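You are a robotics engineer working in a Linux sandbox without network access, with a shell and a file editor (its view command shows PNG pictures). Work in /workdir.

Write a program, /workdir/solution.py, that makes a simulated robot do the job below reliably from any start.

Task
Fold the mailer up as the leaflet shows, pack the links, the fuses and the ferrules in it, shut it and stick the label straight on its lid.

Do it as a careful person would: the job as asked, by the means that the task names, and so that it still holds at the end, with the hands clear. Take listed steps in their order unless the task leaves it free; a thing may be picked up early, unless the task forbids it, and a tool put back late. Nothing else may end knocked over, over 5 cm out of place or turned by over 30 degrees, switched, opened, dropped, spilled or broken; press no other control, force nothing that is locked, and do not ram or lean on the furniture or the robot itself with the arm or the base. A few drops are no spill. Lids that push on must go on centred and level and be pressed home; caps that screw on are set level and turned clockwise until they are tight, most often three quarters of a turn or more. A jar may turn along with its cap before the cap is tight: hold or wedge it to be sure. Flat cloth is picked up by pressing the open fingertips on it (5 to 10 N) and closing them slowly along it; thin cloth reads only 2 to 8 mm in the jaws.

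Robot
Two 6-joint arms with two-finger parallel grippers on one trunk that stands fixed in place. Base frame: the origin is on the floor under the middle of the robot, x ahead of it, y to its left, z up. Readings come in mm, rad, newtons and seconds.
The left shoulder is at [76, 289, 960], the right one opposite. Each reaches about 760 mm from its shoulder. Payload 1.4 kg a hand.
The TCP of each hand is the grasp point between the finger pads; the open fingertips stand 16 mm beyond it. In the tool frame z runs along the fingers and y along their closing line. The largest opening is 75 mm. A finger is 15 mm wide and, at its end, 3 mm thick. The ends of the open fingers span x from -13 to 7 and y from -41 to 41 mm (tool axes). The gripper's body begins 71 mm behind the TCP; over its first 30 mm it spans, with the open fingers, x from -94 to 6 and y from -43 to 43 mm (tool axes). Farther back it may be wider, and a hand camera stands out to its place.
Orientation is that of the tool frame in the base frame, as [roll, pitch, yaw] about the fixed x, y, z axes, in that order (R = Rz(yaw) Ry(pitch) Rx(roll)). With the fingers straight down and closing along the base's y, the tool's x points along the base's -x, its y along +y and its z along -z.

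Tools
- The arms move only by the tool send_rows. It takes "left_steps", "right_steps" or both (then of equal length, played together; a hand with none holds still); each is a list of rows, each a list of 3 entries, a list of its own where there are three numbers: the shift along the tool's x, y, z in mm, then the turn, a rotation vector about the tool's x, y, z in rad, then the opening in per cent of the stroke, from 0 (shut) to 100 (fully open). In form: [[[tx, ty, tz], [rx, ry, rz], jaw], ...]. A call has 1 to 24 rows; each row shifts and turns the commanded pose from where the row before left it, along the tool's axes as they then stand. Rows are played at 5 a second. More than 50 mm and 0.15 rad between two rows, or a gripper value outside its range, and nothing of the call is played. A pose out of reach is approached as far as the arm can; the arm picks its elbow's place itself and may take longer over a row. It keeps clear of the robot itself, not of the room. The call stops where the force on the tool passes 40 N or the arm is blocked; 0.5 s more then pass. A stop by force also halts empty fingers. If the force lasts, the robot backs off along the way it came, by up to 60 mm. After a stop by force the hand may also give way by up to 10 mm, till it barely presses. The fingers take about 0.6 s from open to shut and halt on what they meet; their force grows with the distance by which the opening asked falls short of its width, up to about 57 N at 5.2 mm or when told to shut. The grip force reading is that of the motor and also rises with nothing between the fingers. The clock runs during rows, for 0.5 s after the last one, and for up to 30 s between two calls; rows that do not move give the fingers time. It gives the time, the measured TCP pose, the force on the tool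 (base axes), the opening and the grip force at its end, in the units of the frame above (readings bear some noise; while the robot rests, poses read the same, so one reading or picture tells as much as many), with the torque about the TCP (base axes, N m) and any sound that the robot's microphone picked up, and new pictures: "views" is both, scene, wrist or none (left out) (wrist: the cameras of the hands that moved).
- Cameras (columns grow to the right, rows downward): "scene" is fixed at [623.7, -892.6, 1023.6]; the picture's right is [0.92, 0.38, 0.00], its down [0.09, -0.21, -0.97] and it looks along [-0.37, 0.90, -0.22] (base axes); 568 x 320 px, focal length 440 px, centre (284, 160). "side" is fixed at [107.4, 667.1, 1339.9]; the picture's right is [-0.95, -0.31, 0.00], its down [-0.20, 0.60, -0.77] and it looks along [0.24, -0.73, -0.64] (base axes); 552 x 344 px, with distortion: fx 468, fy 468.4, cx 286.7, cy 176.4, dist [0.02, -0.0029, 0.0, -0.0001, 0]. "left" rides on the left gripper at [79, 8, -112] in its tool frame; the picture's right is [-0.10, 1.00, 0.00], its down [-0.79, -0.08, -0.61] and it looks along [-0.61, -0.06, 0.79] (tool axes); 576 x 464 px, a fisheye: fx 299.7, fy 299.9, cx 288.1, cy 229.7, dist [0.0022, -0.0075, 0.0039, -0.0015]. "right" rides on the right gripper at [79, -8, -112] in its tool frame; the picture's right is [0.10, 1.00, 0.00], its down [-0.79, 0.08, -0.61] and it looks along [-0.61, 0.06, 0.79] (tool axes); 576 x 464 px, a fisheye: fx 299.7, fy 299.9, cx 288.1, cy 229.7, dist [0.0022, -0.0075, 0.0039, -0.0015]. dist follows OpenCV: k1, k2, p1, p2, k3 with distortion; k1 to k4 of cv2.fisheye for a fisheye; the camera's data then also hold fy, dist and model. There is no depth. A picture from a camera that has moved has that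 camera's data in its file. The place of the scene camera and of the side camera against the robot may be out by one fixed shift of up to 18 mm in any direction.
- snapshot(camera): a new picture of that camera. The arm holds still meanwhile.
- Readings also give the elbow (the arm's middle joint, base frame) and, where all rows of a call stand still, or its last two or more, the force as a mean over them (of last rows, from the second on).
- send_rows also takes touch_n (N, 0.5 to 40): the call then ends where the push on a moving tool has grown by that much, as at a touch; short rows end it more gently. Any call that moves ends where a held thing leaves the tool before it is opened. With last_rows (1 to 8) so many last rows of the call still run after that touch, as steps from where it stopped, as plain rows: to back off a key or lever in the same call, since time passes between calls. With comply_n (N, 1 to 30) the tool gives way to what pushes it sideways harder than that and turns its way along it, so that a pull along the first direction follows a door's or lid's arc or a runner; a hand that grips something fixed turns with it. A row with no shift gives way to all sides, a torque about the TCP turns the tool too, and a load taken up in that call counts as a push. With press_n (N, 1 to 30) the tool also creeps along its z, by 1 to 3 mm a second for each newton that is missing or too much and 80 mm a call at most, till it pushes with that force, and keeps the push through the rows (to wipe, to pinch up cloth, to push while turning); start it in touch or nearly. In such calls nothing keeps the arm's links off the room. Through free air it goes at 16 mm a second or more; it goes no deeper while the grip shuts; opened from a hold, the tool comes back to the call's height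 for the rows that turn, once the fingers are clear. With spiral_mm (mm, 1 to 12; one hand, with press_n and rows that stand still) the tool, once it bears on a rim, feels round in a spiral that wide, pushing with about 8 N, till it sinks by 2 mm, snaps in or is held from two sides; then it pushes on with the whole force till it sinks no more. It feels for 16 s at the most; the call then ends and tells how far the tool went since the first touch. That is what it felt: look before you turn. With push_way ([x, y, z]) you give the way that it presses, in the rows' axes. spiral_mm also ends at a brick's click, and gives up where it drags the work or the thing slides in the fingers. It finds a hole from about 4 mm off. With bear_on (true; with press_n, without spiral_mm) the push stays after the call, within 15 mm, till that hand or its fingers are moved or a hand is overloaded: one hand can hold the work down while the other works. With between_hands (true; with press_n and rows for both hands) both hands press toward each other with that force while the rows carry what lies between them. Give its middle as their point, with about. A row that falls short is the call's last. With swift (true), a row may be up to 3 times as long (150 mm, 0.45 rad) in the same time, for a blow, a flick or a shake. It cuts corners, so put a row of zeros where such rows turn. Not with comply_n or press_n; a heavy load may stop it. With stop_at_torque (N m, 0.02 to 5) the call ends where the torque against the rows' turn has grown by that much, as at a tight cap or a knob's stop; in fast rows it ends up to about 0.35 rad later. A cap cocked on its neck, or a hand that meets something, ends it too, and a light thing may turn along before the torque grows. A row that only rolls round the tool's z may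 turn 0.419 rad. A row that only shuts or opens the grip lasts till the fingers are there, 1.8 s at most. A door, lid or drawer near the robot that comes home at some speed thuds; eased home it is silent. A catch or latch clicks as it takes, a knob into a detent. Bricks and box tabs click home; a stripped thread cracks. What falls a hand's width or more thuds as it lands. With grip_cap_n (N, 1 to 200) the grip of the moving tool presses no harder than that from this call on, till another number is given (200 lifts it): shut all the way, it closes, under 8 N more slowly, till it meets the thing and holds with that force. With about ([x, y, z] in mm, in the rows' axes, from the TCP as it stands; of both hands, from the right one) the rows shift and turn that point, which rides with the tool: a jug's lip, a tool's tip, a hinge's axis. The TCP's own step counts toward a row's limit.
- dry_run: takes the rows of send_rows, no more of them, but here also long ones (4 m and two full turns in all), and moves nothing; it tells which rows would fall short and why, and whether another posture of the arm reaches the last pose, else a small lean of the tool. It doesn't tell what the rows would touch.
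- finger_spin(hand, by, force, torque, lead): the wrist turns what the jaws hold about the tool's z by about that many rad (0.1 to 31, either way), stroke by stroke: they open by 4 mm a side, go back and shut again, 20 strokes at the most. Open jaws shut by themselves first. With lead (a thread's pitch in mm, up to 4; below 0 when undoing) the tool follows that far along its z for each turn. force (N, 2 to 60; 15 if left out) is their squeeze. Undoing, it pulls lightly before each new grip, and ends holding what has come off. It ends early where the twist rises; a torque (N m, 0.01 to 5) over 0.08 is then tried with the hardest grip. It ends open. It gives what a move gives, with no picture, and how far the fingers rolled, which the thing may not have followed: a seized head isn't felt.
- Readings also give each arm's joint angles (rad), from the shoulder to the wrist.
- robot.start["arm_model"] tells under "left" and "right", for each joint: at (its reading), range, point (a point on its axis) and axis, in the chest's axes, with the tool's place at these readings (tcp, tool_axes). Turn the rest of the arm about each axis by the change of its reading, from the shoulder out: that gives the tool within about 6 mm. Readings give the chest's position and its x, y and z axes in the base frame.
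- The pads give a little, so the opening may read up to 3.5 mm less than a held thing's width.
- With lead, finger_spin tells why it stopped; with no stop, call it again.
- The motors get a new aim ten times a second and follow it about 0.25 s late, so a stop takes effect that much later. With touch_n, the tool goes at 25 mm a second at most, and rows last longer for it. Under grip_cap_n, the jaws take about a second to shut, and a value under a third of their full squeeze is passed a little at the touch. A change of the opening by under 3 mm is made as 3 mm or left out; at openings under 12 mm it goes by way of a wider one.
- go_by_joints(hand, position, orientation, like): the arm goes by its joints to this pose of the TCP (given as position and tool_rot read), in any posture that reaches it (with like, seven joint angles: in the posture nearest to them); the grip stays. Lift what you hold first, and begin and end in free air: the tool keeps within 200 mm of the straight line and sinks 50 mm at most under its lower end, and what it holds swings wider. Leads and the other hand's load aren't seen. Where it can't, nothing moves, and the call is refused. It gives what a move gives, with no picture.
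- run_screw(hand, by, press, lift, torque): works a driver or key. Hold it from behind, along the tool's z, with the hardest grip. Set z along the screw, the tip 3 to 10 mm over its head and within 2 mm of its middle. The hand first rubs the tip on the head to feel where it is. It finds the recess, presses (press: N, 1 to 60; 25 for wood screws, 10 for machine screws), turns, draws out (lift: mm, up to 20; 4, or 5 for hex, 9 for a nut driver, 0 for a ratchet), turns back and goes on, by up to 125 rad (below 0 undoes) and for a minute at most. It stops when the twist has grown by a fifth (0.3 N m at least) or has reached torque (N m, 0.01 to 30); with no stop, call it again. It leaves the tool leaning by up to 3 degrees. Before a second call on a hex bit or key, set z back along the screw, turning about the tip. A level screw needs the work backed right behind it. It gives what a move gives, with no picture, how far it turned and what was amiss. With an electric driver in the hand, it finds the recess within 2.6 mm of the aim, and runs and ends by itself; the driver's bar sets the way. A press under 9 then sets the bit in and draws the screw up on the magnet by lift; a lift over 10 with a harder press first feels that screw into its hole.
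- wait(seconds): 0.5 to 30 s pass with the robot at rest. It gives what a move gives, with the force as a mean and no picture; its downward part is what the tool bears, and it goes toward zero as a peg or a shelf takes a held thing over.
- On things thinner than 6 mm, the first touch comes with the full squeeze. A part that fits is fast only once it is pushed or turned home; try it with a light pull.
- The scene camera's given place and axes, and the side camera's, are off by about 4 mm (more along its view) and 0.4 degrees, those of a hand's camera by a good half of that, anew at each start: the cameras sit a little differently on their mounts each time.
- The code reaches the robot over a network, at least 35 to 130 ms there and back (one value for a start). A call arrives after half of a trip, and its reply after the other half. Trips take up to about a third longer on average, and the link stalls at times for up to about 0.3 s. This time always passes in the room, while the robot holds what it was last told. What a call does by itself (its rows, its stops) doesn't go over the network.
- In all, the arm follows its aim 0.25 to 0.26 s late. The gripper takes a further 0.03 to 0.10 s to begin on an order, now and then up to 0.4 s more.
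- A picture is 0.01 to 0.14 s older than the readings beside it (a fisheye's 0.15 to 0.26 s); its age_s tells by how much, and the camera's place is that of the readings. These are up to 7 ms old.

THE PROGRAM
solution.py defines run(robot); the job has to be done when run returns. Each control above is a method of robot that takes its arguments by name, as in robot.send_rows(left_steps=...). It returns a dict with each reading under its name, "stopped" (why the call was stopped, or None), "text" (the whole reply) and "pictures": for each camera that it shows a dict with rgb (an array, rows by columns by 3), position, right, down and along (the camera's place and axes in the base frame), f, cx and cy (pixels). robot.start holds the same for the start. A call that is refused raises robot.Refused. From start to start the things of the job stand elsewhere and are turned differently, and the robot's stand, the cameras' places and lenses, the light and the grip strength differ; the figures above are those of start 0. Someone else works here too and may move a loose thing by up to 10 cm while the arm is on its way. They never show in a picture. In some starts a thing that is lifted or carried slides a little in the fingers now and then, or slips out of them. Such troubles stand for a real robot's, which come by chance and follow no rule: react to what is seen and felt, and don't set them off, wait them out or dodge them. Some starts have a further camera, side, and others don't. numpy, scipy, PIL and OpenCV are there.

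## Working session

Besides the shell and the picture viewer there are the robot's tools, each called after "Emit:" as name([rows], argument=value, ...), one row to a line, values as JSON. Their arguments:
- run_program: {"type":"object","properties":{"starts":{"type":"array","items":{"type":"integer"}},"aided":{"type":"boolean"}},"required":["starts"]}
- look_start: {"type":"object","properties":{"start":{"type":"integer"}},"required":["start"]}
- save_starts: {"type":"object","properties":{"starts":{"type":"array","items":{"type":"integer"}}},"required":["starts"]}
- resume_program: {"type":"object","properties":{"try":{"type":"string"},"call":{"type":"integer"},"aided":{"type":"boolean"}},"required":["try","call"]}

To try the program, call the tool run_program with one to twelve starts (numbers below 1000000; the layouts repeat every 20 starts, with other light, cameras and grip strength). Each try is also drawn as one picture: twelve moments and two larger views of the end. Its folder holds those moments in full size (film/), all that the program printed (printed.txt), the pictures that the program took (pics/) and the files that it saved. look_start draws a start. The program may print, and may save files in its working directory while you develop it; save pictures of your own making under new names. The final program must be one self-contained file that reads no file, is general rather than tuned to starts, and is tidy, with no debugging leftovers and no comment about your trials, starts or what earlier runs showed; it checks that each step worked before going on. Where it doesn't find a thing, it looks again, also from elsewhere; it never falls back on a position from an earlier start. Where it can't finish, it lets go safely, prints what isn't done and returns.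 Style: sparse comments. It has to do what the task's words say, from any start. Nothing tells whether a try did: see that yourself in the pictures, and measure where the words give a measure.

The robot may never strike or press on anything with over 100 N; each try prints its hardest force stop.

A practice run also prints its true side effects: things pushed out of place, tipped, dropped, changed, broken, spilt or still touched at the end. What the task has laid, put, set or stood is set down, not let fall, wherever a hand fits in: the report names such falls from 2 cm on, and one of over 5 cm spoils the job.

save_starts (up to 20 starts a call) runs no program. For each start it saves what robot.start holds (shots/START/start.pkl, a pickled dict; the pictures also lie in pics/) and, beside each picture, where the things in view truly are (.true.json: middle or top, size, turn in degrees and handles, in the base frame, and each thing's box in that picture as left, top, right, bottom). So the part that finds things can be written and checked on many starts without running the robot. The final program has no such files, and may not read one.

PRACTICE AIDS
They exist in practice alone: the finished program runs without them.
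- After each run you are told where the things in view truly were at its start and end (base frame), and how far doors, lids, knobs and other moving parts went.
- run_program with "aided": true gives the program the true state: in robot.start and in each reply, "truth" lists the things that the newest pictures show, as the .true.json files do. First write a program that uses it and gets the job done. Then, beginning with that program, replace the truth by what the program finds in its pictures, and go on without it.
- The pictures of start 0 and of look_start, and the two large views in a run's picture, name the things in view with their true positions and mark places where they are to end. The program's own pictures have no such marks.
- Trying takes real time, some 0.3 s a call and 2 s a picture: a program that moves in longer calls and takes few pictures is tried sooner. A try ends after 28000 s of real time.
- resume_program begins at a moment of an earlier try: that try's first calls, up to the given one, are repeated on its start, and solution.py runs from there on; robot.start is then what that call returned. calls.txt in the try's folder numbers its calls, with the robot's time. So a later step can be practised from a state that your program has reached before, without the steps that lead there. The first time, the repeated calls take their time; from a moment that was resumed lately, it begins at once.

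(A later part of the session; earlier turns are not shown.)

View /workdir/v/a.png

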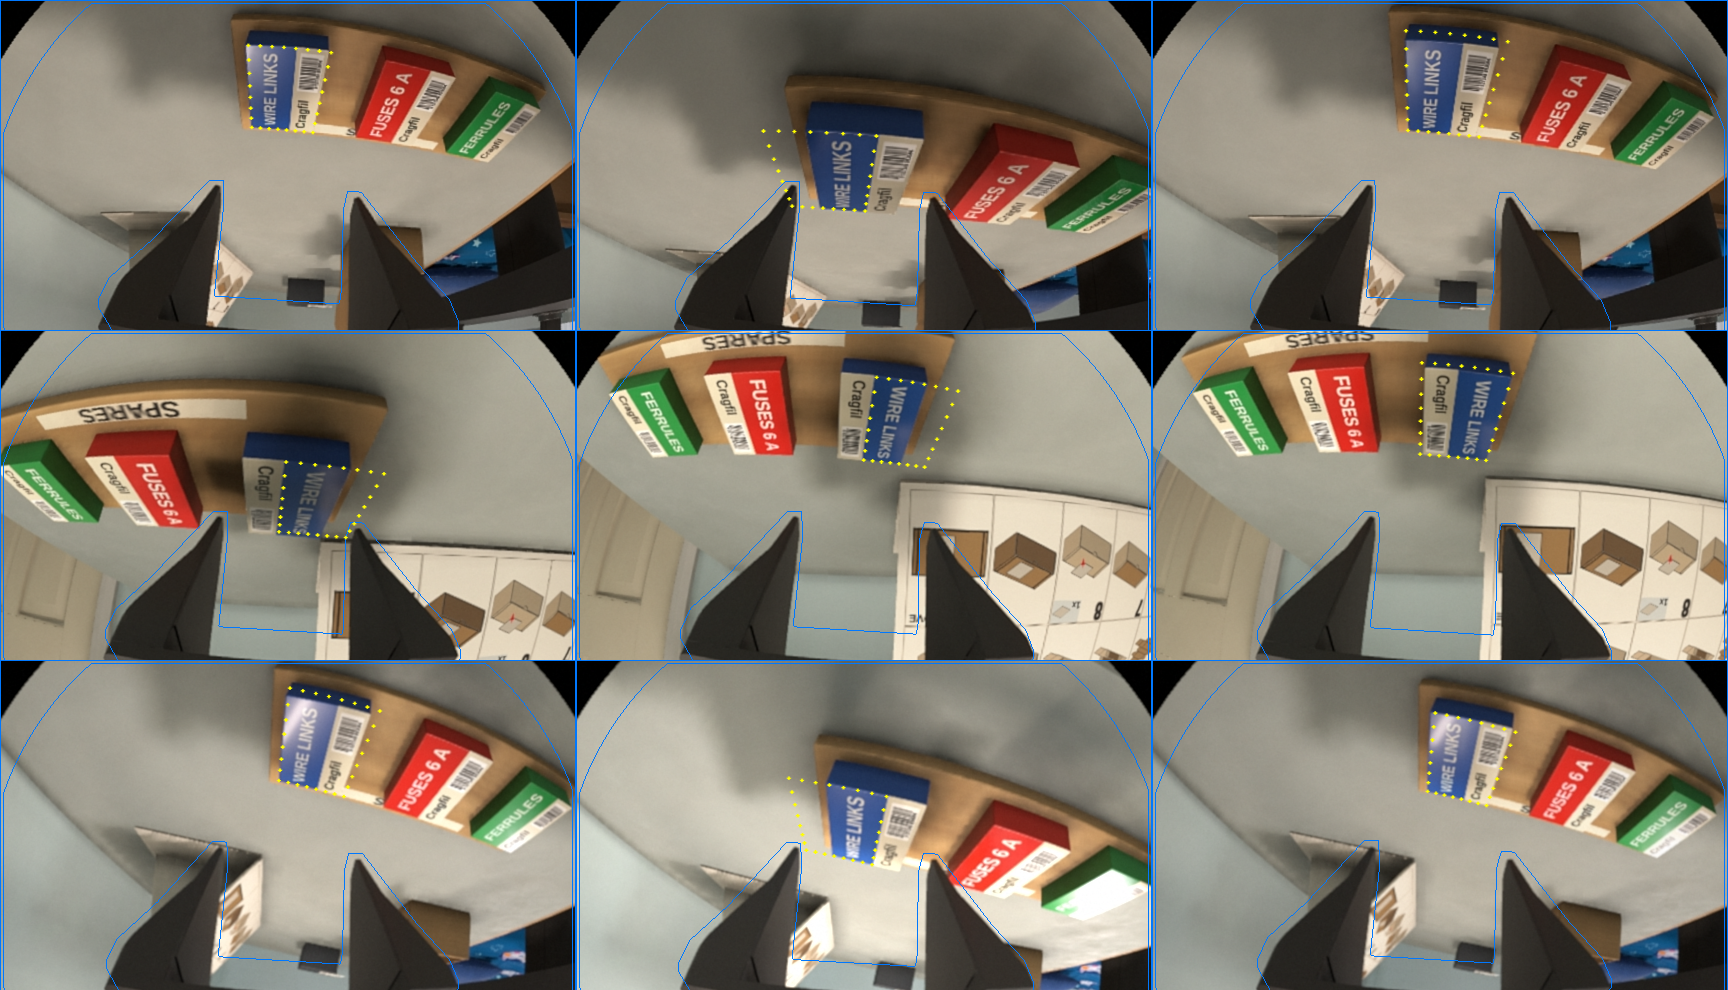

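```bash
cd /workdir; ls; wc -l src/*; cat src/a_math.py src/b_motion.py
```

```text
ang.py
b.py
build.py
calib1.pkl
calib1.py
calib2.py
calib3.py
clr.py
coll.py
coll2.py
d.py
dry.py
e1.py
e2.py
ed.py
f.sh
fing.py
fitcap.py
flatfit.py
geo.py
layouts.py
lg.sh
log.txt
lq.sh
lr.sh
mini.py
mont.py
old
pics
r
rep.py
runs
scan.py
see.py
shots
solution.py
src
st
start0
steps.py
steps_keep.py
steps_old.py
steps_v2.py
steps_v3.py
t.py
tab.py
v
w
x_cal.py
x_calib.py
x_card.py
x_dev.py
x_rig.py
  150 src/a_math.py
  169 src/b_motion.py
  120 src/c_card.py
  451 src/d_sight.py
  378 src/e_fold.py
  236 src/f_pack.py
  255 src/g_run.py
 1759 total
import math
import re
from contextlib import suppress
from typing import NamedTuple

import cv2
import numpy as np
from numpy.linalg import norm
from scipy.linalg import block_diag
from scipy.ndimage import map_coordinates
from scipy.spatial.transform import Rotation

HANDS = LEFT, RIGHT = 'left', 'right'
OTHER = {LEFT: RIGHT, RIGHT: LEFT}
UP = np.array([0.0, 0.0, 1.0])
TIP = 16.0


# ---------------------------------------------------------------- geometry

def sind(a):
    return math.sin(math.radians(a))


def cosd(a):
    return math.cos(math.radians(a))


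def tand(a):
    return math.tan(math.radians(a))


def atand(t):
    return math.degrees(math.atan(t))


def unit(v):
    v = np.asarray(v, float)
    return v / norm(v)


def rot(v):
    return cv2.Rodrigues(np.asarray(v, float))[0]


def rotvec(R):
    return Rotation.from_matrix(R).as_rotvec()


def pose(p=(0, 0, 0), R=None):
    T = np.eye(4)
    T[:3, 3] = p
    if R is not None:
        T[:3, :3] = R
    return T


def inv(T):
    return pose(-T[:3, :3].T @ T[:3, 3], T[:3, :3].T)


def apply(T, P):
    return np.asarray(P, float) @ T[:3, :3].T + T[:3, 3]


def screw(point, axis, angle):
    R = rot(np.asarray(axis, float) * angle)
    return pose(point - R @ point, R)


def twist(x):
    return pose(x[:3], rot(x[3:6]))


def gap(A, B):
    return np.r_[B[:3, 3] - A[:3, 3], rotvec(B[:3, :3] @ A[:3, :3].T)]


def blend(A, B, s):
    d = gap(A, B) * s
    return pose(A[:3, 3] + d[:3], rot(d[3:]) @ A[:3, :3])


def axes(z, x):
    z = unit(z)
    x = unit(x - z * np.dot(x, z))
    return np.c_[x, np.cross(z, x), z]


def flat(x, y, z, yaw):
    return pose((x, y, z), rot(UP * yaw))


def yaw_of(T):
    return math.atan2(T[1, 0], T[0, 0])


def wrap(a):
    return (a + math.pi) % (2 * math.pi) - math.pi


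# -------------------------------------------------------------- kinematics

SIDE = {'left': 1, 'right': -1}
JOINT_AT = np.array([[60, 0, 919.1], [80, 0, 960], [80, 0, 1224], [325, 0, 1284], [399, 0, 1323.5], [434.3, 0, 1284]])
JOINT_ZERO = np.array([0, 0, math.pi / 2, 0, math.pi / 2, 0])
JOINT_LOW = np.array([-2.583, -1.535, 0.035, -1.535, 0.035, -2.059])
JOINT_HIGH = np.array([3.019, 2.059, 3.054, 1.535, 3.106, 2.059])
TOOL_ZERO = pose((565.3, 0, 1240), axes((1, 0, 0), (0, 0, -1)))
UPPER, FORE, FORE_TILT = 264.0, math.hypot(245, 60), math.atan2(60, 245)


def chain(hand, q):
    """The tool's pose, and each joint's point and axis, at joint angles q."""
    s = SIDE[hand]
    ways = np.array([[0, 0, -s], [0, 1, 0], [0, 1, 0], [0, 1, 0], [0, 0, s], [-s, 0, 0]], float)
    T = pose((0, 300 * s, 0))
    points, turned = [], []
    for at, way, angle in zip(JOINT_AT, ways, q - JOINT_ZERO):
        points.append(apply(T, at))
        turned.append(T[:3, :3] @ way)
        T = T @ screw(at, way, angle)
    return T @ TOOL_ZERO, np.array(points), np.array(turned)


def forward(hand, q):
    return chain(hand, q)[0]


def inverse(hand, T):
    """Elbow-up joint angles for a tool pose, and their least margin to a limit (negative: out of reach)."""
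    s = SIDE[hand]
    w = apply(T, (-44, 0, -166.3)) - (60, 300 * s, 960)
    heading = math.atan2(w[1], w[0])
    R = rot(-UP * heading) @ T[:3, :3]
    z = R[:, 2]
    pitch = math.atan2(-z[2], z[0])
    pitch += 2 * math.pi * (pitch < -2)
    swing = math.asin(np.clip(z[1], -1, 1))
    x = rot(-UP * swing) @ rot((0, -pitch, 0)) @ R[:, 0]
    roll = math.atan2(x[1], -x[2])
    r = math.hypot(w[0], w[1]) - 20 - 74 * math.cos(pitch)
    h = w[2] + 74 * math.sin(pitch)
    c = (r * r + h * h - UPPER ** 2 - FORE ** 2) / (2 * UPPER * FORE)
    bend = math.acos(np.clip(c, -1, 1))
    lean = math.atan2(r, h) - math.atan2(FORE * math.sin(bend), UPPER + FORE * math.cos(bend))
    elbow = bend + FORE_TILT
    q = np.array([-s * heading, lean, elbow, pitch - lean - elbow + math.pi / 2, math.pi / 2 + s * swing, -s * roll])
    margin = min((q - JOINT_LOW).min(), (JOINT_HIGH - q).min(), (0.97 - c) * 2)
    return q, margin


# ------------------------------------------------------------------ motion

FRICTION = np.array([3, 12, 7, 5, 7, 5.5]) * 1e-3
BACKLASH = np.array([3.5, 1.5, 2, 2, 2, 7]) * 1e-3
JOINT_MIDDLE = np.array([0.5, 0.4, 1.7, 1.0, 1.4, 0.0])
STIFFNESS = np.array([80, 80, 80, 10, 10, 10]) * 1e3
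FLEX = np.array([1, 0.8, 2, 2.5, 4.5, 4.5]) * 1e-6
TO_TIP = pose((0, 0, TIP))
TO_TCP = pose((0, 0, -TIP))
NO_LOAD = np.zeros(6)


class Trouble(Exception):
    """A step did not work."""


class Way(NamedTuple):
    """Fingertip pose, opening, force and torque to exert there, and mm per row on the way to it."""
    T: np.ndarray
    jaw: float
    load: np.ndarray = NO_LOAD
    step: float = 25

    def but(self, **changes):
        return self._replace(**changes)

    def pushing(self, force, at=(0, 0, 0)):
        return self.but(load=self.load + np.r_[force, np.cross(self.T[:3, :3] @ at, force)])

    def moved(self, shift, step=20):
        return self.but(T=pose(shift) @ self.T, load=NO_LOAD, step=step)

    def drawn_back(self, by, step=15):
        return self.moved(-by * self.T[:3, 2], step)


def read_pose(reply, hand):
    return pose(reply[hand + '_position'], Rotation.from_euler('xyz', reply[hand + '_tool_rot']).as_matrix())


def camera_pose(picture):
    return pose(picture['position'], axes(picture['along'], picture['right']))


class Arm:
    """Turns wanted fingertip poses and loads into rows for one soft arm."""

    def __init__(self, hand, reply):
        self.hand = hand
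        self.error = np.zeros(18)
        self.white = None
        self.trim = np.zeros(6)
        self.drag = np.zeros(6)
        self.read(reply)
        self.command = read_pose(reply, hand)
        self.mount = inv(self.command) @ camera_pose(reply['pictures'][hand])
        self.aim = Way(self.tip(), 75.0)

    def read(self, reply):
        self.q = inverse(self.hand, read_pose(reply, self.hand))[0]
        self.width = reply[self.hand + '_gripper_width']
        self.force = np.array(reply[self.hand + '_force'])

    def bias(self, q):
        """True less read joint angles; error holds their offsets and slopes, then the camera's misplacement."""
        return self.error[:6] + self.error[6:12] * (q - JOINT_MIDDLE)

    def slack(self):
        return BACKLASH * self.drag / FRICTION

    def torque(self, way):
        _, points, turns = chain(self.hand, self.joints(way)[0])
        return np.cross(turns, way.T[:3, 3] - points) @ way.load[:3] + turns @ way.load[3:]

    def tip(self):
        return forward(self.hand, self.q + self.bias(self.q) - self.slack()) @ TO_TIP

    def joints(self, way):
        return inverse(self.hand, way.T @ TO_TCP)

    def expand(self, ways):
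        out, a = [], self.aim
        for b in ways:
            d, load = gap(a.T, b.T), b.load - a.load
            n = 1 + int(max(norm(d[:3]) / b.step, norm(d[3:]) / 0.105, abs(b.jaw - a.jaw) / 20,
                            norm(load[:3]) / 3, norm(load[3:]) / 300))
            out += [Way(blend(a.T, b.T, s), a.jaw + (b.jaw - a.jaw) * s, a.load + load * s, b.step)
                    for s in np.arange(1, n + 1) / n]
            a = b
        return out

    def rows(self, ways):
        rows, last = [], self.joints(self.aim)[0]
        for way in ways:
            q = self.joints(way)[0]
            self.drag = np.clip(self.drag + 4 * (q - last), -FRICTION, FRICTION)
            last = q
            q = q - self.bias(q) + self.slack() + self.trim + self.drag + self.torque(way) / STIFFNESS
            E = inv(self.command) @ forward(self.hand, q)
            x = np.r_[E[:3, 3], rotvec(E[:3, :3])]
            x /= max(1, norm(x[:3]) / 49, norm(x[3:]) / 0.148)
            self.command = self.command @ twist(x)
            rows.append([x[:3].tolist(), x[3:].tolist(), float(np.clip(way.jaw / 0.75, 0, 100))])
        return rows

    def learn_sag(self):
        self.trim += 0.7 * np.clip(self.joints(self.aim)[0] - self.bias(self.q) + self.slack() - self.q, -0.06, 0.06)

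    def restart(self):
        """After a stop the command is the measured pose, and the arm has sagged from it."""
        self.command = forward(self.hand, self.q + self.trim * (self.aim.load[2] > -5))
        self.aim = Way(self.tip(), self.aim.jaw)


class Rig:
    """Both arms and the newest readings."""

    def __init__(self, robot):
        self.robot = robot
        self.arms = {hand: Arm(hand, robot.start) for hand in HANDS}
        self.heard = ''
        self.take(robot.start)

    def take(self, reply):
        for arm in self.arms.values():
            arm.read(reply)
        self.heard += ' '.join(re.findall(r'heard.*', reply.get('text', '')))
        return reply

    def aim(self, hand):
        return self.arms[hand].aim

    def wait(self, seconds):
        self.take(self.robot.wait(seconds=seconds))

    def move(self, paths, free=False, carrying=False, **options):
        """Plays each hand's ways; free tells that they end in free air."""
        plan = {hand: self.arms[hand].expand(ways) for hand, ways in paths.items()}
        count, done = max(map(len, plan.values())), 0
        plan = {hand: ways + ways[-1:] * (count - len(ways)) for hand, ways in plan.items()}
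        while done < count:
            rows = {hand + '_steps': self.arms[hand].rows(ways[done:done + 24]) for hand, ways in plan.items()}
            reply = self.take(self.robot.send_rows(**rows, views='none', **options))
            why = reply['stopped'] or ''.join(re.findall(r'\w+ hand out of reach.*', reply['text'])[:1])
            row = re.search(r'row (\d+)', why)
            done = min(count, done + (int(row.group(1)) if row else 24))
            for hand, ways in plan.items():
                self.arms[hand].aim = ways[done - 1]
            if why:
                self.after_stop(why, plan, carrying)
                done -= 'held thing' in why
                free &= done < count
        if free:
            for hand in plan:
                self.arms[hand].learn_sag()

    def after_stop(self, why, moving, carrying):
        """Work goes on after a row that fell a little short, or after springy card slipped between the jaws."""
        aims = {hand: arm.aim for hand, arm in self.arms.items()}
        for arm in self.arms.values():
            arm.restart()
        short = re.search(r'short by ([\d.]+) mm', why)
        if not (float(short.group(1)) < 25 if short else 'held thing' in why and not carrying):
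            raise Trouble(why)
        for hand, aim in aims.items():
            if hand not in moving and aim.load.any():
                self.move({hand: [aim]})
```

```bash
cd /workdir; cat src/c_card.py src/d_sight.py
```

```text
# -------------------------------------------------------------- the mailer
# Its frame lies in the middle of the bottom: u toward the lid, v to the left. Lengths are mm, angles degrees.

TABLE = 720.0
HALF_CARD = 1.4


class Panel(NamedTuple):
    parent: str
    hinge: tuple
    axis: tuple
    outline: list


def rect(u0, u1, v0, v1):
    return [(u0, v0), (u1, v0), (u1, v1), (u0, v1)]


def mailer_panels():
    ear = [(54.5, 79.9), (57, 127), (104, 127), (119, 103), (120.5, 79.9)]
    wing = [(125.5, 72), (127, 85), (131, 95), (142, 111), (155, 124), (167, 134), (194, 134), (216, 72)]
    inner = [(-48.3, 161.1), (48.3, 161.1), (45.5, 230), (-45.5, 230)]
    tuck = [(222.4, 68), (268, 66.5), (281, 61), (287, 47)]
    panels = {
        'bottom': Panel('', (0, 0), (0, 0), rect(-51.5, 51.5, -83.1, 83.1)),
        'front wall': Panel('bottom', (-51.5, 0), (0, 1), rect(-122.4, -51.5, -79.9, 79.9)),
        'back wall': Panel('bottom', (51.5, 0), (0, -1), rect(51.5, 122.4, -79.9, 79.9)),
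        'lid': Panel('back wall', (122.4, 0), (0, -1), rect(122.4, 222.4, -72, 72)),
        'tuck flap': Panel('lid', (222.4, 0), (0, -1), tuck + [(u, -v) for u, v in reversed(tuck)])}
    for hand, s in SIDE.items():
        for name, parent, hinge, outline in (
                ('front ear', 'front wall', 79.9, [(-u, v) for u, v in ear]),
                ('back ear', 'back wall', 79.9, ear),
                ('lid wing', 'lid', 72, wing),
                ('outer wall', 'bottom', 83.1, rect(-52.8, 52.8, 83.1, 154.2)),
                ('wall top', hand + ' outer wall', 154.2, rect(-48.5, 48.5, 154.2, 161.1)),
                ('inner wall', hand + ' wall top', 161.1, inner)):
            panels[f'{hand} {name}'] = Panel(parent, (0, s * hinge), (s, 0), [(u, s * v) for u, v in outline])
    return panels


PANELS = mailer_panels()


def panel_frames(angles):
    """Where each panel's flat coordinates lie in the mailer's frame."""
    frames = {'': np.eye(4)}
    for name, panel in PANELS.items():
        turn = screw(np.r_[panel.hinge, 0.0], np.r_[panel.axis, 0.0], math.radians(angles.get(name, 0)))
        frames[name] = frames[panel.parent] @ turn
    return frames


def forth(a):
    """Straight up at 0, toward the front at 90."""
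    return np.array([-sind(a), 0, cosd(a)])


class Hand:
    """One arm's moves in the mailer's frame, mirrored so that v points to that arm's side."""

    def __init__(self, job, name):
        self.job, self.name = job, name
        self.arm = job.arms[name]
        self.mirror = np.array([1, SIDE[name], 1])
        self.keeps = False

    @property
    def other(self):
        return self.job.hands[OTHER[self.name]]

    @property
    def aim(self):
        return self.arm.aim

    def vector(self, p):
        return self.job.box[:3, :3] @ (self.mirror * p)

    def local(self, p=(0, 0, 0)):
        return apply(inv(self.job.box) @ self.arm.tip(), p) * self.mirror

    def place(self, way):
        return apply(inv(self.job.box), way.T[:3, 3]) * self.mirror

    def way(self, p, back=0, out=0, cam=180, jaw=0, pad=0, force=(0, 0, 0), step=25):
        """Tips at p, the hand leaning back and outward, its camera toward cam; pad 1 or -1 puts one finger at p."""
        m = self.mirror
        R = axes(-m * (-tand(back), tand(out), 1), m * (cosd(cam), sind(cam), 0))
        across = R[:, 1] * np.sign(R[:, 1] @ (m * (-1, 1, 0)))
        return Way(self.job.box @ pose(m * p - pad * jaw / 2 * across, R), jaw, np.r_[self.vector(force), 0, 0, 0], step)

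    def shifted(self, way, shift, step=20):
        return way.moved(self.vector(shift), step)

    def turned(self, way, point, axis, angle):
        box, m = self.job.box, self.mirror
        turn = screw(m * np.array(point, float), m * np.array(axis) * m[1], math.radians(angle))
        return way.but(T=box @ turn @ inv(box) @ way.T)

    def flap(self, hinge, toward, along=0, **usual):
        """Ways at angle a, radius r and height n about a crease, pushing round it and pressing toward it."""
        flat_way = np.r_[toward, 0.0]

        def at(a, r, n=0, push=0, press=0, along=along, **changes):
            radial, ahead = flat_way * cosd(a) + UP * sind(a), UP * cosd(a) - flat_way * sind(a)
            p = np.r_[hinge, 0.0] + radial * r + ahead * n + along * abs(flat_way[[1, 0, 2]])
            return self.way(p, force=ahead * push - radial * press, **{**usual, **changes})
        return at

    def move(self, *ways, **options):
        self.job.move({self.name: list(ways)}, **options)

    def reach(self, *ways, **options):
        self.move(*ways, free=True, **options)

    def approach(self, *ways, **options):
        self.reach(*ways, **options)
        self.job.look()


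# ------------------------------------------------------------------ seeing

def corners(*spans):
    return np.stack(np.meshgrid(*[np.linspace(a, b, 3) for a, b in spans]), -1).reshape(-1, 3)


def grid(xs, ys, z=0.0):
    return np.stack(np.meshgrid(np.arange(*xs), np.arange(*ys), [float(z)]), -1).reshape(-1, 3)


def gripper_parts(width):
    """Convex parts of a gripper in its tool frame."""
    profile = ((16, 3, -5), (0, 6, -14), (-14, 9, -24), (-34, 17, -42), (-52, 25, -66), (-62, 25, -94))
    parts = [np.vstack([corners((x, 6), (s * width / 2, s * (width / 2 + y)), (z, z)) for z, y, x in profile[k:k + 4]])
             for s in (1, -1) for k in (0, 2)]
    return parts + [corners((-94, 8), (-46, 46), (-95, -58)), corners((-94, -60), (-62, 62), (-95, -70)),
                    corners((-76, -12), (-32, 32), (-210, -95)), corners((-20, 96), (-20, 20), (-130, -106))]


class View:
    """A hand camera's picture, with the joint angles it was taken at."""

    def __init__(self, arm, picture, arms):
        self.arm, self.lens = arm, picture
        self.q = inverse(arm.hand, camera_pose(picture) @ inv(arm.mount))[0] - arm.slack() - FLEX * arm.torque(arm.aim)
        self.jitter = np.zeros(6)
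        self.shaky = 1 + norm(arm.aim.load[:3]) / 9 + 3 * (self.q[2] < 0.7)
        self.rgb = cv2.GaussianBlur(picture['rgb'].astype(np.float32), (0, 0), 0.7)
        self.free = self.room_before_grippers(arms)
        if arm.white is None:
            arm.white = self.table_colour()
        self.rgb /= arm.white
        self.light = self.rgb.mean(2)
        self.tint = self.rgb[..., 0] - self.rgb[..., 2]
        self.brown = self.tint / (3 * self.light + 12)

    def joints(self):
        return self.q + self.arm.bias(self.q) + self.jitter

    def camera(self):
        return forward(self.arm.hand, self.joints()) @ self.arm.mount @ twist(self.arm.error[12:])

    def pixels(self, P):
        """Projects points that are given in the camera's frame."""
        lens = self.lens
        r = np.hypot(P[..., 0], P[..., 1]) + 1e-9
        a = np.minimum(np.arctan2(r, P[..., 2]), 1.5)
        scale = a * np.polyval(np.r_[lens['dist'][::-1], 1], a * a) / r
        return P[..., :2] * scale[..., None] * (lens['f'], lens['fy']) + (lens['cx'], lens['cy'])

    def room_before_grippers(self, arms):
        """For each pixel, how far the view is free of both grippers and of the lens's rim."""
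        rows, columns = np.indices(self.rgb.shape[:2])
        radius = np.hypot(columns - self.lens['cx'], rows - self.lens['cy'])
        free = np.where(radius < 1.02 * self.lens['f'], 1e4, 0).astype(np.float32)
        for arm in arms:
            into = inv(self.camera()) @ arm.tip() @ TO_TCP
            for part in gripper_parts(arm.width)[:-1 if arm is self.arm else None]:
                P = apply(into, part)
                P = P[P[:, 2] > 0]
                if len(P):
                    hull = cv2.convexHull(self.pixels(P).astype(np.int32))
                    free = np.minimum(free, cv2.fillConvexPoly(free.copy(), hull, float(norm(P, axis=1).min())))
        return cv2.erode(free, np.ones((9, 9), np.uint8), borderValue=0)

    def table_colour(self):
        """The table is the least brown of what lies in its plane."""
        at = self.pixels(apply(inv(self.camera()), grid((280, 620, 8), (-420, 420, 8), TABLE)))
        colours = self.rgb[tuple(at[self.at(self.free, at) > 1e3].astype(int).T[::-1])]
        colours = colours[np.argsort(colours[:, 0] / (colours[:, 2] + 1))]
        colour = np.median(colours[len(colours) // 8:len(colours) * 3 // 8], 0)
        return colour / colour.mean()

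    @staticmethod
    def at(image, p):
        return map_coordinates(image, (p[..., 1], p[..., 0]), order=1)

    def cardness(self, p):
        return np.clip((self.at(self.brown, p) - 0.045) / 0.04, 0, 1)


CREASES = list(PANELS)[1:]


def carried_by(name):
    return [] if name == 'bottom' else [name] + carried_by(PANELS[name].parent)


CARRIES = np.array([[crease in carried_by(name) for crease in CREASES] for name in PANELS])


def side_lines(outline):
    """Each side's start, its step to the next corner and its outward normal."""
    P = np.array(outline, float)
    D = np.roll(P, -1, 0) - P
    N = D[:, ::-1] * (1, -1) / norm(D, axis=1)[:, None]
    return P, D, N * np.sign(np.sum((P - P.mean(0)) * N, 1))[:, None]


def outline_samples(step=6):
    """Points round every panel: panel, the crease that they lie on (or -1), place and outward normal."""
    samples = []
    for index, (name, panel) in enumerate(PANELS.items()):
        for start, side, normal in zip(*side_lines(panel.outline)):
            count = int(norm(side) / step)
            for p in start + np.outer((np.arange(count) + 0.5) / max(count, 1), side):
                on = [k for k, crease in enumerate(CREASES) if name in (crease, PANELS[crease].parent)
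                      and abs((p - PANELS[crease].hinge) @ PANELS[crease].axis[::-1]) < 0.1]
                notch_or_tab = not on and (abs(p[1]) < 15 and p[0] < 0 or abs(p[0]) < 14 and abs(p[1]) > 220)
                if not notch_or_tab:
                    samples.append((index, on[0] if on else -1, np.r_[p, 0], np.r_[normal, 0]))
    return [np.array(column) for column in zip(*samples)]


def face_samples(step=16):
    P = grid((-116, 290, step), (-224, 230, step))
    inside = [(index, p) for index, (N, reach) in enumerate(FENCES) for p in P[(P[:, :2] @ N.T < reach - 3).all(1)]]
    return [np.array(column) for column in zip(*inside)]


FENCES = [(N, np.sum(P * N, 1)) for P, _, N in (side_lines(panel.outline) for panel in PANELS.values())]
EDGE_PANEL, EDGE_CREASE, EDGE_AT, EDGE_OUT = outline_samples()
FACE_PANEL, FACE_AT = face_samples()


def each(frames, P, point=1):
    return np.einsum('nij,nj->ni', frames[:, :3, :3], P) + point * frames[:, :3, 3]


def first_card(frames, eye, rays):
    """How far each ray goes before it meets a panel."""
    nearest = np.full(len(rays), np.inf)
    for frame, (N, reach) in zip(frames, FENCES):
        start, way = apply(inv(frame), eye), rays @ frame[:3, :3]
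        far = -start[2] / (way[:, 2] + 1e-12)
        hit = (far > 0) & ((start[:2] + far[:, None] * way[:, :2]) @ N.T < reach).all(1)
        nearest[hit] = np.minimum(nearest, far)[hit]
    return nearest


def turn_about(points, ways):
    return np.hstack([np.cross(points, ways), ways])


class Edges:
    """The card's edges as one view should show them, and how each moves with every unknown."""

    def __init__(self, view, frames, angles, only=None):
        self.view = view
        camera = view.camera()
        eye, into = camera[:3, 3], inv(camera)
        keep = np.r_[abs(angles) > 30, True][EDGE_CREASE] & (True if only is None else CARRIES[EDGE_PANEL, only])
        panel = EDGE_PANEL[keep]
        P, out, face = each(frames[panel], EDGE_AT[keep]), each(frames[panel], EDGE_OUT[keep], 0), frames[panel, :3, 2]
        along = np.cross(out, face)
        aside = np.cross(P - eye, along)
        slant = norm(aside, axis=1) / norm(P - eye, axis=1)
        aside *= (np.sign(np.sum(aside * out, 1)) / norm(aside, axis=1))[:, None]
        P = P + face * HALF_CARD * np.sign(np.sum(face * aside, 1))[:, None]
        rays = P + 2.5 * aside - eye
        far = norm(rays, axis=1)
        behind = first_card(frames, eye, rays / far[:, None])
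        Q = apply(into, P)
        at = view.pixels(Q)
        seen = (behind > far - 4) & (slant > 0.3) & (view.at(view.free, at) > far)
        self.panel, self.far, self.inner, self.at = panel[seen], far[seen], np.isfinite(behind[seen]), at[seen]
        P, Q, along, aside = P[seen], Q[seen], along[seen], aside[seen]
        slopes = np.stack([view.pixels(Q + 0.1 * way) - self.at for way in camera[:3, :3]], 2) * 10
        normal = np.einsum('nij,nj->ni', slopes, along)[:, ::-1] * (1, -1)
        pull = np.einsum('ni,nij->nj', normal, slopes)
        scale = (np.sign(np.sum(pull * aside, 1)) / norm(normal, axis=1))[:, None]
        self.normal, pull = normal * scale, pull * scale
        self.per_mm = norm(pull, axis=1)
        self.wrench = np.hstack([pull, np.cross(P, pull)])

    def match(self, spread):
        """Looks across each edge, spread pixels wide: gives where it lies and how well it shows."""
        view = self.view
        reach = int(min(2.2 * spread.max(initial=1), 36)) + 4
        steps = np.arange(-reach, reach + 1.0)
        line = self.at[:, None] + steps[:, None] * self.normal[:, None]
        light, tint, card = view.at(view.light, line), view.at(view.tint, line), view.cardness(line)
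        free = view.at(view.free, line) > self.far[:, None]
        change = np.hypot(light[:, 2:] - light[:, :-2], tint[:, 2:] - tint[:, :-2]) / (light[:, 1:-1] + 10)
        before, here, after = change[:, 1:-3], change[:, 2:-2], change[:, 3:-1]
        inside = np.maximum(card[:, :-6], card[:, 2:-4])
        outside = np.where(self.inner[:, None], card[:, 6:], 1 - card[:, 6:])
        shown = np.clip((here - 0.04) / 0.1, 0, 1) * inside * outside * free[:, 3:-3] * (here >= np.maximum(before, after))
        shown *= np.exp(-0.5 * (steps[3:-3] / spread[:, None]) ** 2)
        best = (np.arange(len(line)), (shown * (1 + np.minimum(here, 0.5))).argmax(1))
        fine = 0.5 * (before - after)[best] / np.minimum((before - 2 * here + after)[best], -1e-6)
        self.bare = 1 - card[:, :reach + 1].max(1)
        return steps[3:-3][best[1]] + np.clip(fine, -0.5, 0.5), shown[best]


class Sight:
    """Fits the mailer's place, its creases' angles and both arms' errors to pictures."""

    ARM_DOUBT = np.r_[[0.045] * 6, [0.014] * 6, [1.6] * 3, [0.003] * 3]
    ARM_DRIFT = np.r_[[0.0012] * 6, [0.0] * 12]
    JITTER = np.array([1.5, 1.5, 2, 2, 2, 4]) * 1e-3

    def __init__(self, arms):
        self.arms = list(arms)
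        self.place = np.zeros(3)
        self.angles = np.zeros(len(CREASES))
        self.firm = np.zeros(len(CREASES), bool)
        self.arm_errors = np.zeros(36)
        self.arm_doubt = block_diag(*[self.first_doubt(arm.hand) for arm in self.arms])

    def first_doubt(self, hand):
        """The joints' errors go together such that the tool lies only some millimetres off."""
        T, points, turns = chain(hand, JOINT_MIDDLE)
        slopes = np.pad(np.cross(turns, T[:3, 3] - points).T, ((0, 0), (0, 12))) / [[3], [5], [3]]
        return np.linalg.inv(np.diag(self.ARM_DOUBT ** -2) + slopes.T @ slopes)

    def box(self):
        return flat(*self.place[:2], TABLE + HALF_CARD, self.place[2])

    def put(self, box):
        self.place = np.r_[box[:2, 3], yaw_of(box)]

    def assume(self, angles, firm=False):
        for name, angle in angles.items():
            self.angles[CREASES.index(name)], self.firm[CREASES.index(name)] = angle, firm

    def frames(self):
        frames = panel_frames(dict(zip(CREASES, self.angles)))
        return self.box() @ np.array([frames[name] for name in PANELS])

    def slopes(self, edges, frames):
        """Pixels across each edge for a change of the place, the creases, the view's arm and its joints."""
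        view = edges.view
        hinges = np.array([np.r_[PANELS[name].hinge, 0] for name in CREASES])
        ways = np.array([np.r_[PANELS[name].axis, 0] for name in CREASES])
        creases = turn_about(each(frames[1:], hinges), each(frames[1:], ways, 0)) * math.radians(1)
        place = np.vstack([np.eye(2, 6), turn_about(self.box()[:3, 3], UP)])
        camera = view.camera()
        mount = np.vstack([np.hstack([camera[:3, :3].T, np.zeros((3, 3))]), turn_about(camera[:3, 3], camera[:3, :3].T)])
        joints = -edges.wrench @ turn_about(*chain(view.arm.hand, view.joints())[1:]).T
        arm = np.hstack([joints, joints * (view.q - JOINT_MIDDLE), -edges.wrench @ mount.T])
        arms = [arm * (other is view.arm) for other in self.arms]
        return np.hstack([edges.wrench @ place.T, edges.wrench @ creases.T * CARRIES[edges.panel], *arms]), joints

    def state(self, views):
        return np.hstack([self.place, self.angles] + [arm.error for arm in self.arms] + [view.jitter for view in views])

    def restore(self, views, state):
        self.place, self.angles, *rest = np.split(state.copy(), np.cumsum([3, len(CREASES), 18, 18] + [6] * len(views)))
        for arm, error in zip(self.arms, rest):
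            arm.error = error
        for view, jitter in zip(views, rest[2:]):
            view.jitter = jitter

    def refine(self, views, spread, rounds=7):
        """Gauss-Newton from the present state toward the edges, which are sought in ever narrower bands."""
        doubt = block_diag(np.diag(spread ** 2), self.arm_doubt, *[np.diag((self.JITTER * view.shaky) ** 2) for view in views])
        known, mean = np.linalg.inv(doubt), self.state(views)
        mean[len(spread):] = np.r_[self.arm_errors, np.zeros(6 * len(views))]
        for turn in range(rounds):
            frames, state = self.frames(), self.state(views)
            slopes, misses, trust, bands = [], [], [], []
            for k, view in enumerate(views):
                edges = Edges(view, frames, self.angles)
                J, joints = self.slopes(edges, frames)
                J = np.hstack([J] + [joints * (k == n) for n in range(len(views))])
                noise = np.hypot(0.5, np.where(edges.inner, 1.3, 0.5) * edges.per_mm)
                band = np.hypot(1.5 * noise, np.sqrt(np.sum(J @ doubt * J, 1)) * 1.5 * 0.6 ** turn)
                miss, shown = edges.match(band)
                slopes.append(J / noise[:, None])
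                misses.append(miss / noise)
                trust.append(np.minimum(2 * shown, 1) / 6)
                bands.append(np.maximum(band / noise / 3, 1.2))
            J, miss, trust, band = map(np.concatenate, (slopes, misses, trust, bands))
            step = np.zeros(len(state))
            for _ in range(4):
                weight = trust / band ** 2 / (1 + ((miss - J @ step) / band) ** 2)
                total = known + J.T @ (J * weight[:, None])
                step = np.linalg.solve(total, J.T @ (weight * miss) + known @ (mean - state))
            self.restore(views, state + step)
        self.doubt = np.linalg.inv(total)

    def settle(self):
        """What the last fit told about the arms is kept for the next."""
        arms = slice(3 + len(CREASES), 39 + len(CREASES))
        self.arm_errors = np.hstack([arm.error for arm in self.arms])
        self.arm_doubt = self.doubt[arms, arms] + np.diag(np.tile(self.ARM_DRIFT, 2) ** 2)

    def support(self, views, only=None, turn=0.0):
        """How well the edges show, or only those that one crease carries, give or take a turn of it."""
        frames, total, count = self.frames(), 0.0, 0
        for view in views:
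            edges = Edges(view, frames, self.angles, only)
            play = abs(self.slopes(edges, frames)[0][:, 3 + only]) * turn if turn else 0
            shown = edges.match(np.hypot(np.hypot(1, 1.2 * edges.per_mm), play))[1]
            total += np.sum(shown - np.where(edges.inner, 0.25, 0.4) - edges.bare)
            count += len(shown)
        return total, count

    def swing(self, views, crease):
        """Tries a crease's whole range; tells by how much the best angle beats those far from it."""
        tried = np.arange(-42 if 'ear' in CREASES[crease] else -6, 125, 3.0)
        scores = -0.03 * abs(tried - self.angles[crease])
        for k, self.angles[crease] in enumerate(tried):
            scores[k] += self.support(views, crease, 1.5)[0]
        self.angles[crease] = tried[scores.argmax()]
        return scores.max() - scores[abs(tried - self.angles[crease]) > 13].max()

    def track(self, views, expected, slid):
        """Follows the mailer; the creases in expected may stand anywhere, the others about as before."""
        moved = [CREASES.index(name) for name in expected]
        self.assume(expected)
        spread = np.r_[slid, slid, slid / 170, np.select([self.firm, abs(self.angles) > 4], [0.1, 3], 1)]
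        if moved:
            spread[3:][moved] = 20
            self.refine(views, spread, 5)
            self.assume(expected)
            self.margins = {CREASES[crease]: self.swing(views, crease) for crease in moved}
            spread[3:][moved] = 4
        self.refine(views, spread)
        total, count = self.support(views)
        return total / (count + 20)

    def follow(self, views, expected, slid):
        """Tracks the mailer, or else seeks it all round; tells how well it fits the pictures (up to 0.5)."""
        self.assume(expected)
        start = self.state(views)
        fit = self.track(views, expected, slid)
        if fit < 0.25:
            near = self.state(views)
            self.restore(views, start)
            self.shift(views, 112, 28)
            far = self.track(views, expected, 14)
            if far < max(fit + 0.1, 0.2):
                self.restore(views, near if fit > 0.05 else start)
                return fit
            fit = far
        self.settle()
        return fit

    def shift(self, views, far, turn):
        """Tries places all round for the one where most of the card's faces fall on brown."""
        P = apply(inv(self.box()), each(self.frames()[FACE_PANEL], FACE_AT))
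        for step in (14, 5):
            shifts = grid((-far, far + 1, step), (-far, far + 1, step))[:, None]
            tried = []
            for yaw in self.place[2] + np.radians(np.arange(-turn, turn + 0.1, step / 2)):
                moved = apply(flat(*self.place[:2], TABLE + HALF_CARD, yaw), P) + shifts
                score = sum(self.brownness(view, moved).sum(1) for view in views)
                tried.append((score.max(), *(self.place[:2] + shifts[score.argmax(), 0, :2]), yaw))
            self.place, far, turn = np.array(max(tried)[1:]), 15, 7.5

    @staticmethod
    def brownness(view, P):
        """1 where a point falls on brown, -1 where it falls on something else, 0 where it is hidden."""
        Q = apply(inv(view.camera()), P)
        at = view.pixels(Q)
        return (2 * view.cardness(at) - 1) * (view.at(view.free, at) > norm(Q, axis=-1))


CARTON = np.array([76.0, 46.0, 16.0])
CARTON_TOP = TABLE + 25
PRINTED = 27.0
COLOURS = {'links': 2, 'fuses': 0, 'ferrules': 1}
LABEL = np.array([75.0, 55.0])
FEEDER_TOP = TABLE + 75
ANYWHERE = grid((275, 720, 7), (-600, 600, 7))
NEARBY = grid((-42, 43, 6), (-42, 43, 6))


def tone_at(view, tone, P):
    Q = apply(inv(view.camera()), P)
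    at = view.pixels(Q)
    return np.where(view.at(view.free, at) > norm(Q, axis=-1), view.at(tone, at), 0.4)


def border(size):
    P = np.array([(-1, -1, 0), (1, -1, 0), (1, 1, 0), (-1, 1, 0)]) * np.r_[size, 0] / 2
    return np.vstack([np.linspace(a, b, 7, endpoint=False) for a, b in zip(P, np.roll(P, 1, 0))])


def find_patch(view, tone, size, plane, places, thick=0, turn=90):
    """The pose of the rectangle in the plane in which the tone is high, and how clearly it shows (up to 1)."""
    inside, ring = (np.vstack([border(np.add(size, 2 * grow)) for grow in grows]) for grows in ((-2, -5, -11), (2, 6)))

    def at(P):
        return tone_at(view, tone, apply(plane, P))

    def best(places, yaws):
        tried = []
        for yaw in yaws:
            within, around = (places[:, None] + P @ rot(UP * yaw).T for P in (inside, ring))
            score = at(within).mean(1) - np.minimum(at(around), at(around - UP * thick)).mean(1)
            tried.append((score.max(), *places[score.argmax()], yaw))
        return max(tried)
    places = places[at(places) > 0.7]
    if not len(places):
        return None, 0
    score, *place, yaw = best(places[::len(places) // 1500 + 1], np.radians(np.arange(-turn, turn, 15)))
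    for step in (3, 1.2, 0.5):
        span = (-3 * step, 3.1 * step, step)
        score, *place, yaw = best(grid(span, span) + place, yaw + np.radians(np.arange(*span)))
    return plane @ flat(*place, wrap(2 * yaw) / 2), score


def without_print(view, tone):
    size = 2 * int(np.clip(700 / (view.camera()[2, 3] - CARTON_TOP), 3, 8)) + 1
    return cv2.GaussianBlur(cv2.morphologyEx(tone.astype(np.float32), cv2.MORPH_CLOSE, np.ones((size, size))), (0, 0), 1)


def colour_tone(view, name):
    own, others = view.rgb[..., COLOURS[name]], np.delete(view.rgb, COLOURS[name], 2).max(2)
    return without_print(view, np.clip(((own - others) / (own + others + 15) - (0.22 if name == 'fuses' else 0.04)) / 0.12, 0, 1))


def find_carton(view, name, top=None):
    """A carton's top is printed in its colour but for a white strip with small print along one side."""
    plane = pose(UP * (top or CARTON_TOP))
    patch, score = find_patch(view, colour_tone(view, name), (CARTON[0], PRINTED), plane, ANYWHERE, CARTON[2])
    if patch is None:
        return None, 0

    def strip(side):
        P = apply(patch, grid((-33, 34, 1.5), (17, 30, 1.5)) * (1, side, 1))
        dark, white = np.percentile(tone_at(view, view.rgb.min(2), P), (8, 85))
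        return (2.5 * white - 1.5 * dark) * (1 - 3 * np.median(abs(tone_at(view, view.brown, P))))
    carton = patch @ pose((0, max(1, -1, key=strip) * (CARTON[1] - PRINTED) / 2, -CARTON[2] / 2))
    ground = apply(carton, border(CARTON[:2] + 9) - UP * CARTON[2] / 2)
    if top is None and np.mean(tone_at(view, view.brown, ground) > 0.07) < 0.3:
        return find_carton(view, name, TABLE + CARTON[2])
    return carton, score


def find_label(view, near=None):
    """Looks on the feeder's level, or near a given pose and in its plane."""
    white = view.rgb.min(2)
    if near is None:
        where, dull, bright = (pose(UP * FEEDER_TOP), ANYWHERE), 0.4 * np.percentile(white, 99.7), 0.8 * np.percentile(white, 99.7)
    else:
        where, seen = (near, NEARBY, 0, 45), tone_at(view, white, apply(near, NEARBY * (0.6, 0.4, 0)))
        dull, bright = np.percentile(seen, 85) * np.array([0.6, 0.85])
    return find_patch(view, without_print(view, np.clip((white - dull) / (bright - dull), 0, 1)), LABEL, *where)


def find_thing(view, name, before=None):
    """Where a thing's earlier pose is given, it is taken to lie as high as then."""
    if name == 'label':
        return find_label(view)
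    return find_carton(view, name, None if before is None else before[2, 3] + CARTON[2] / 2)
```

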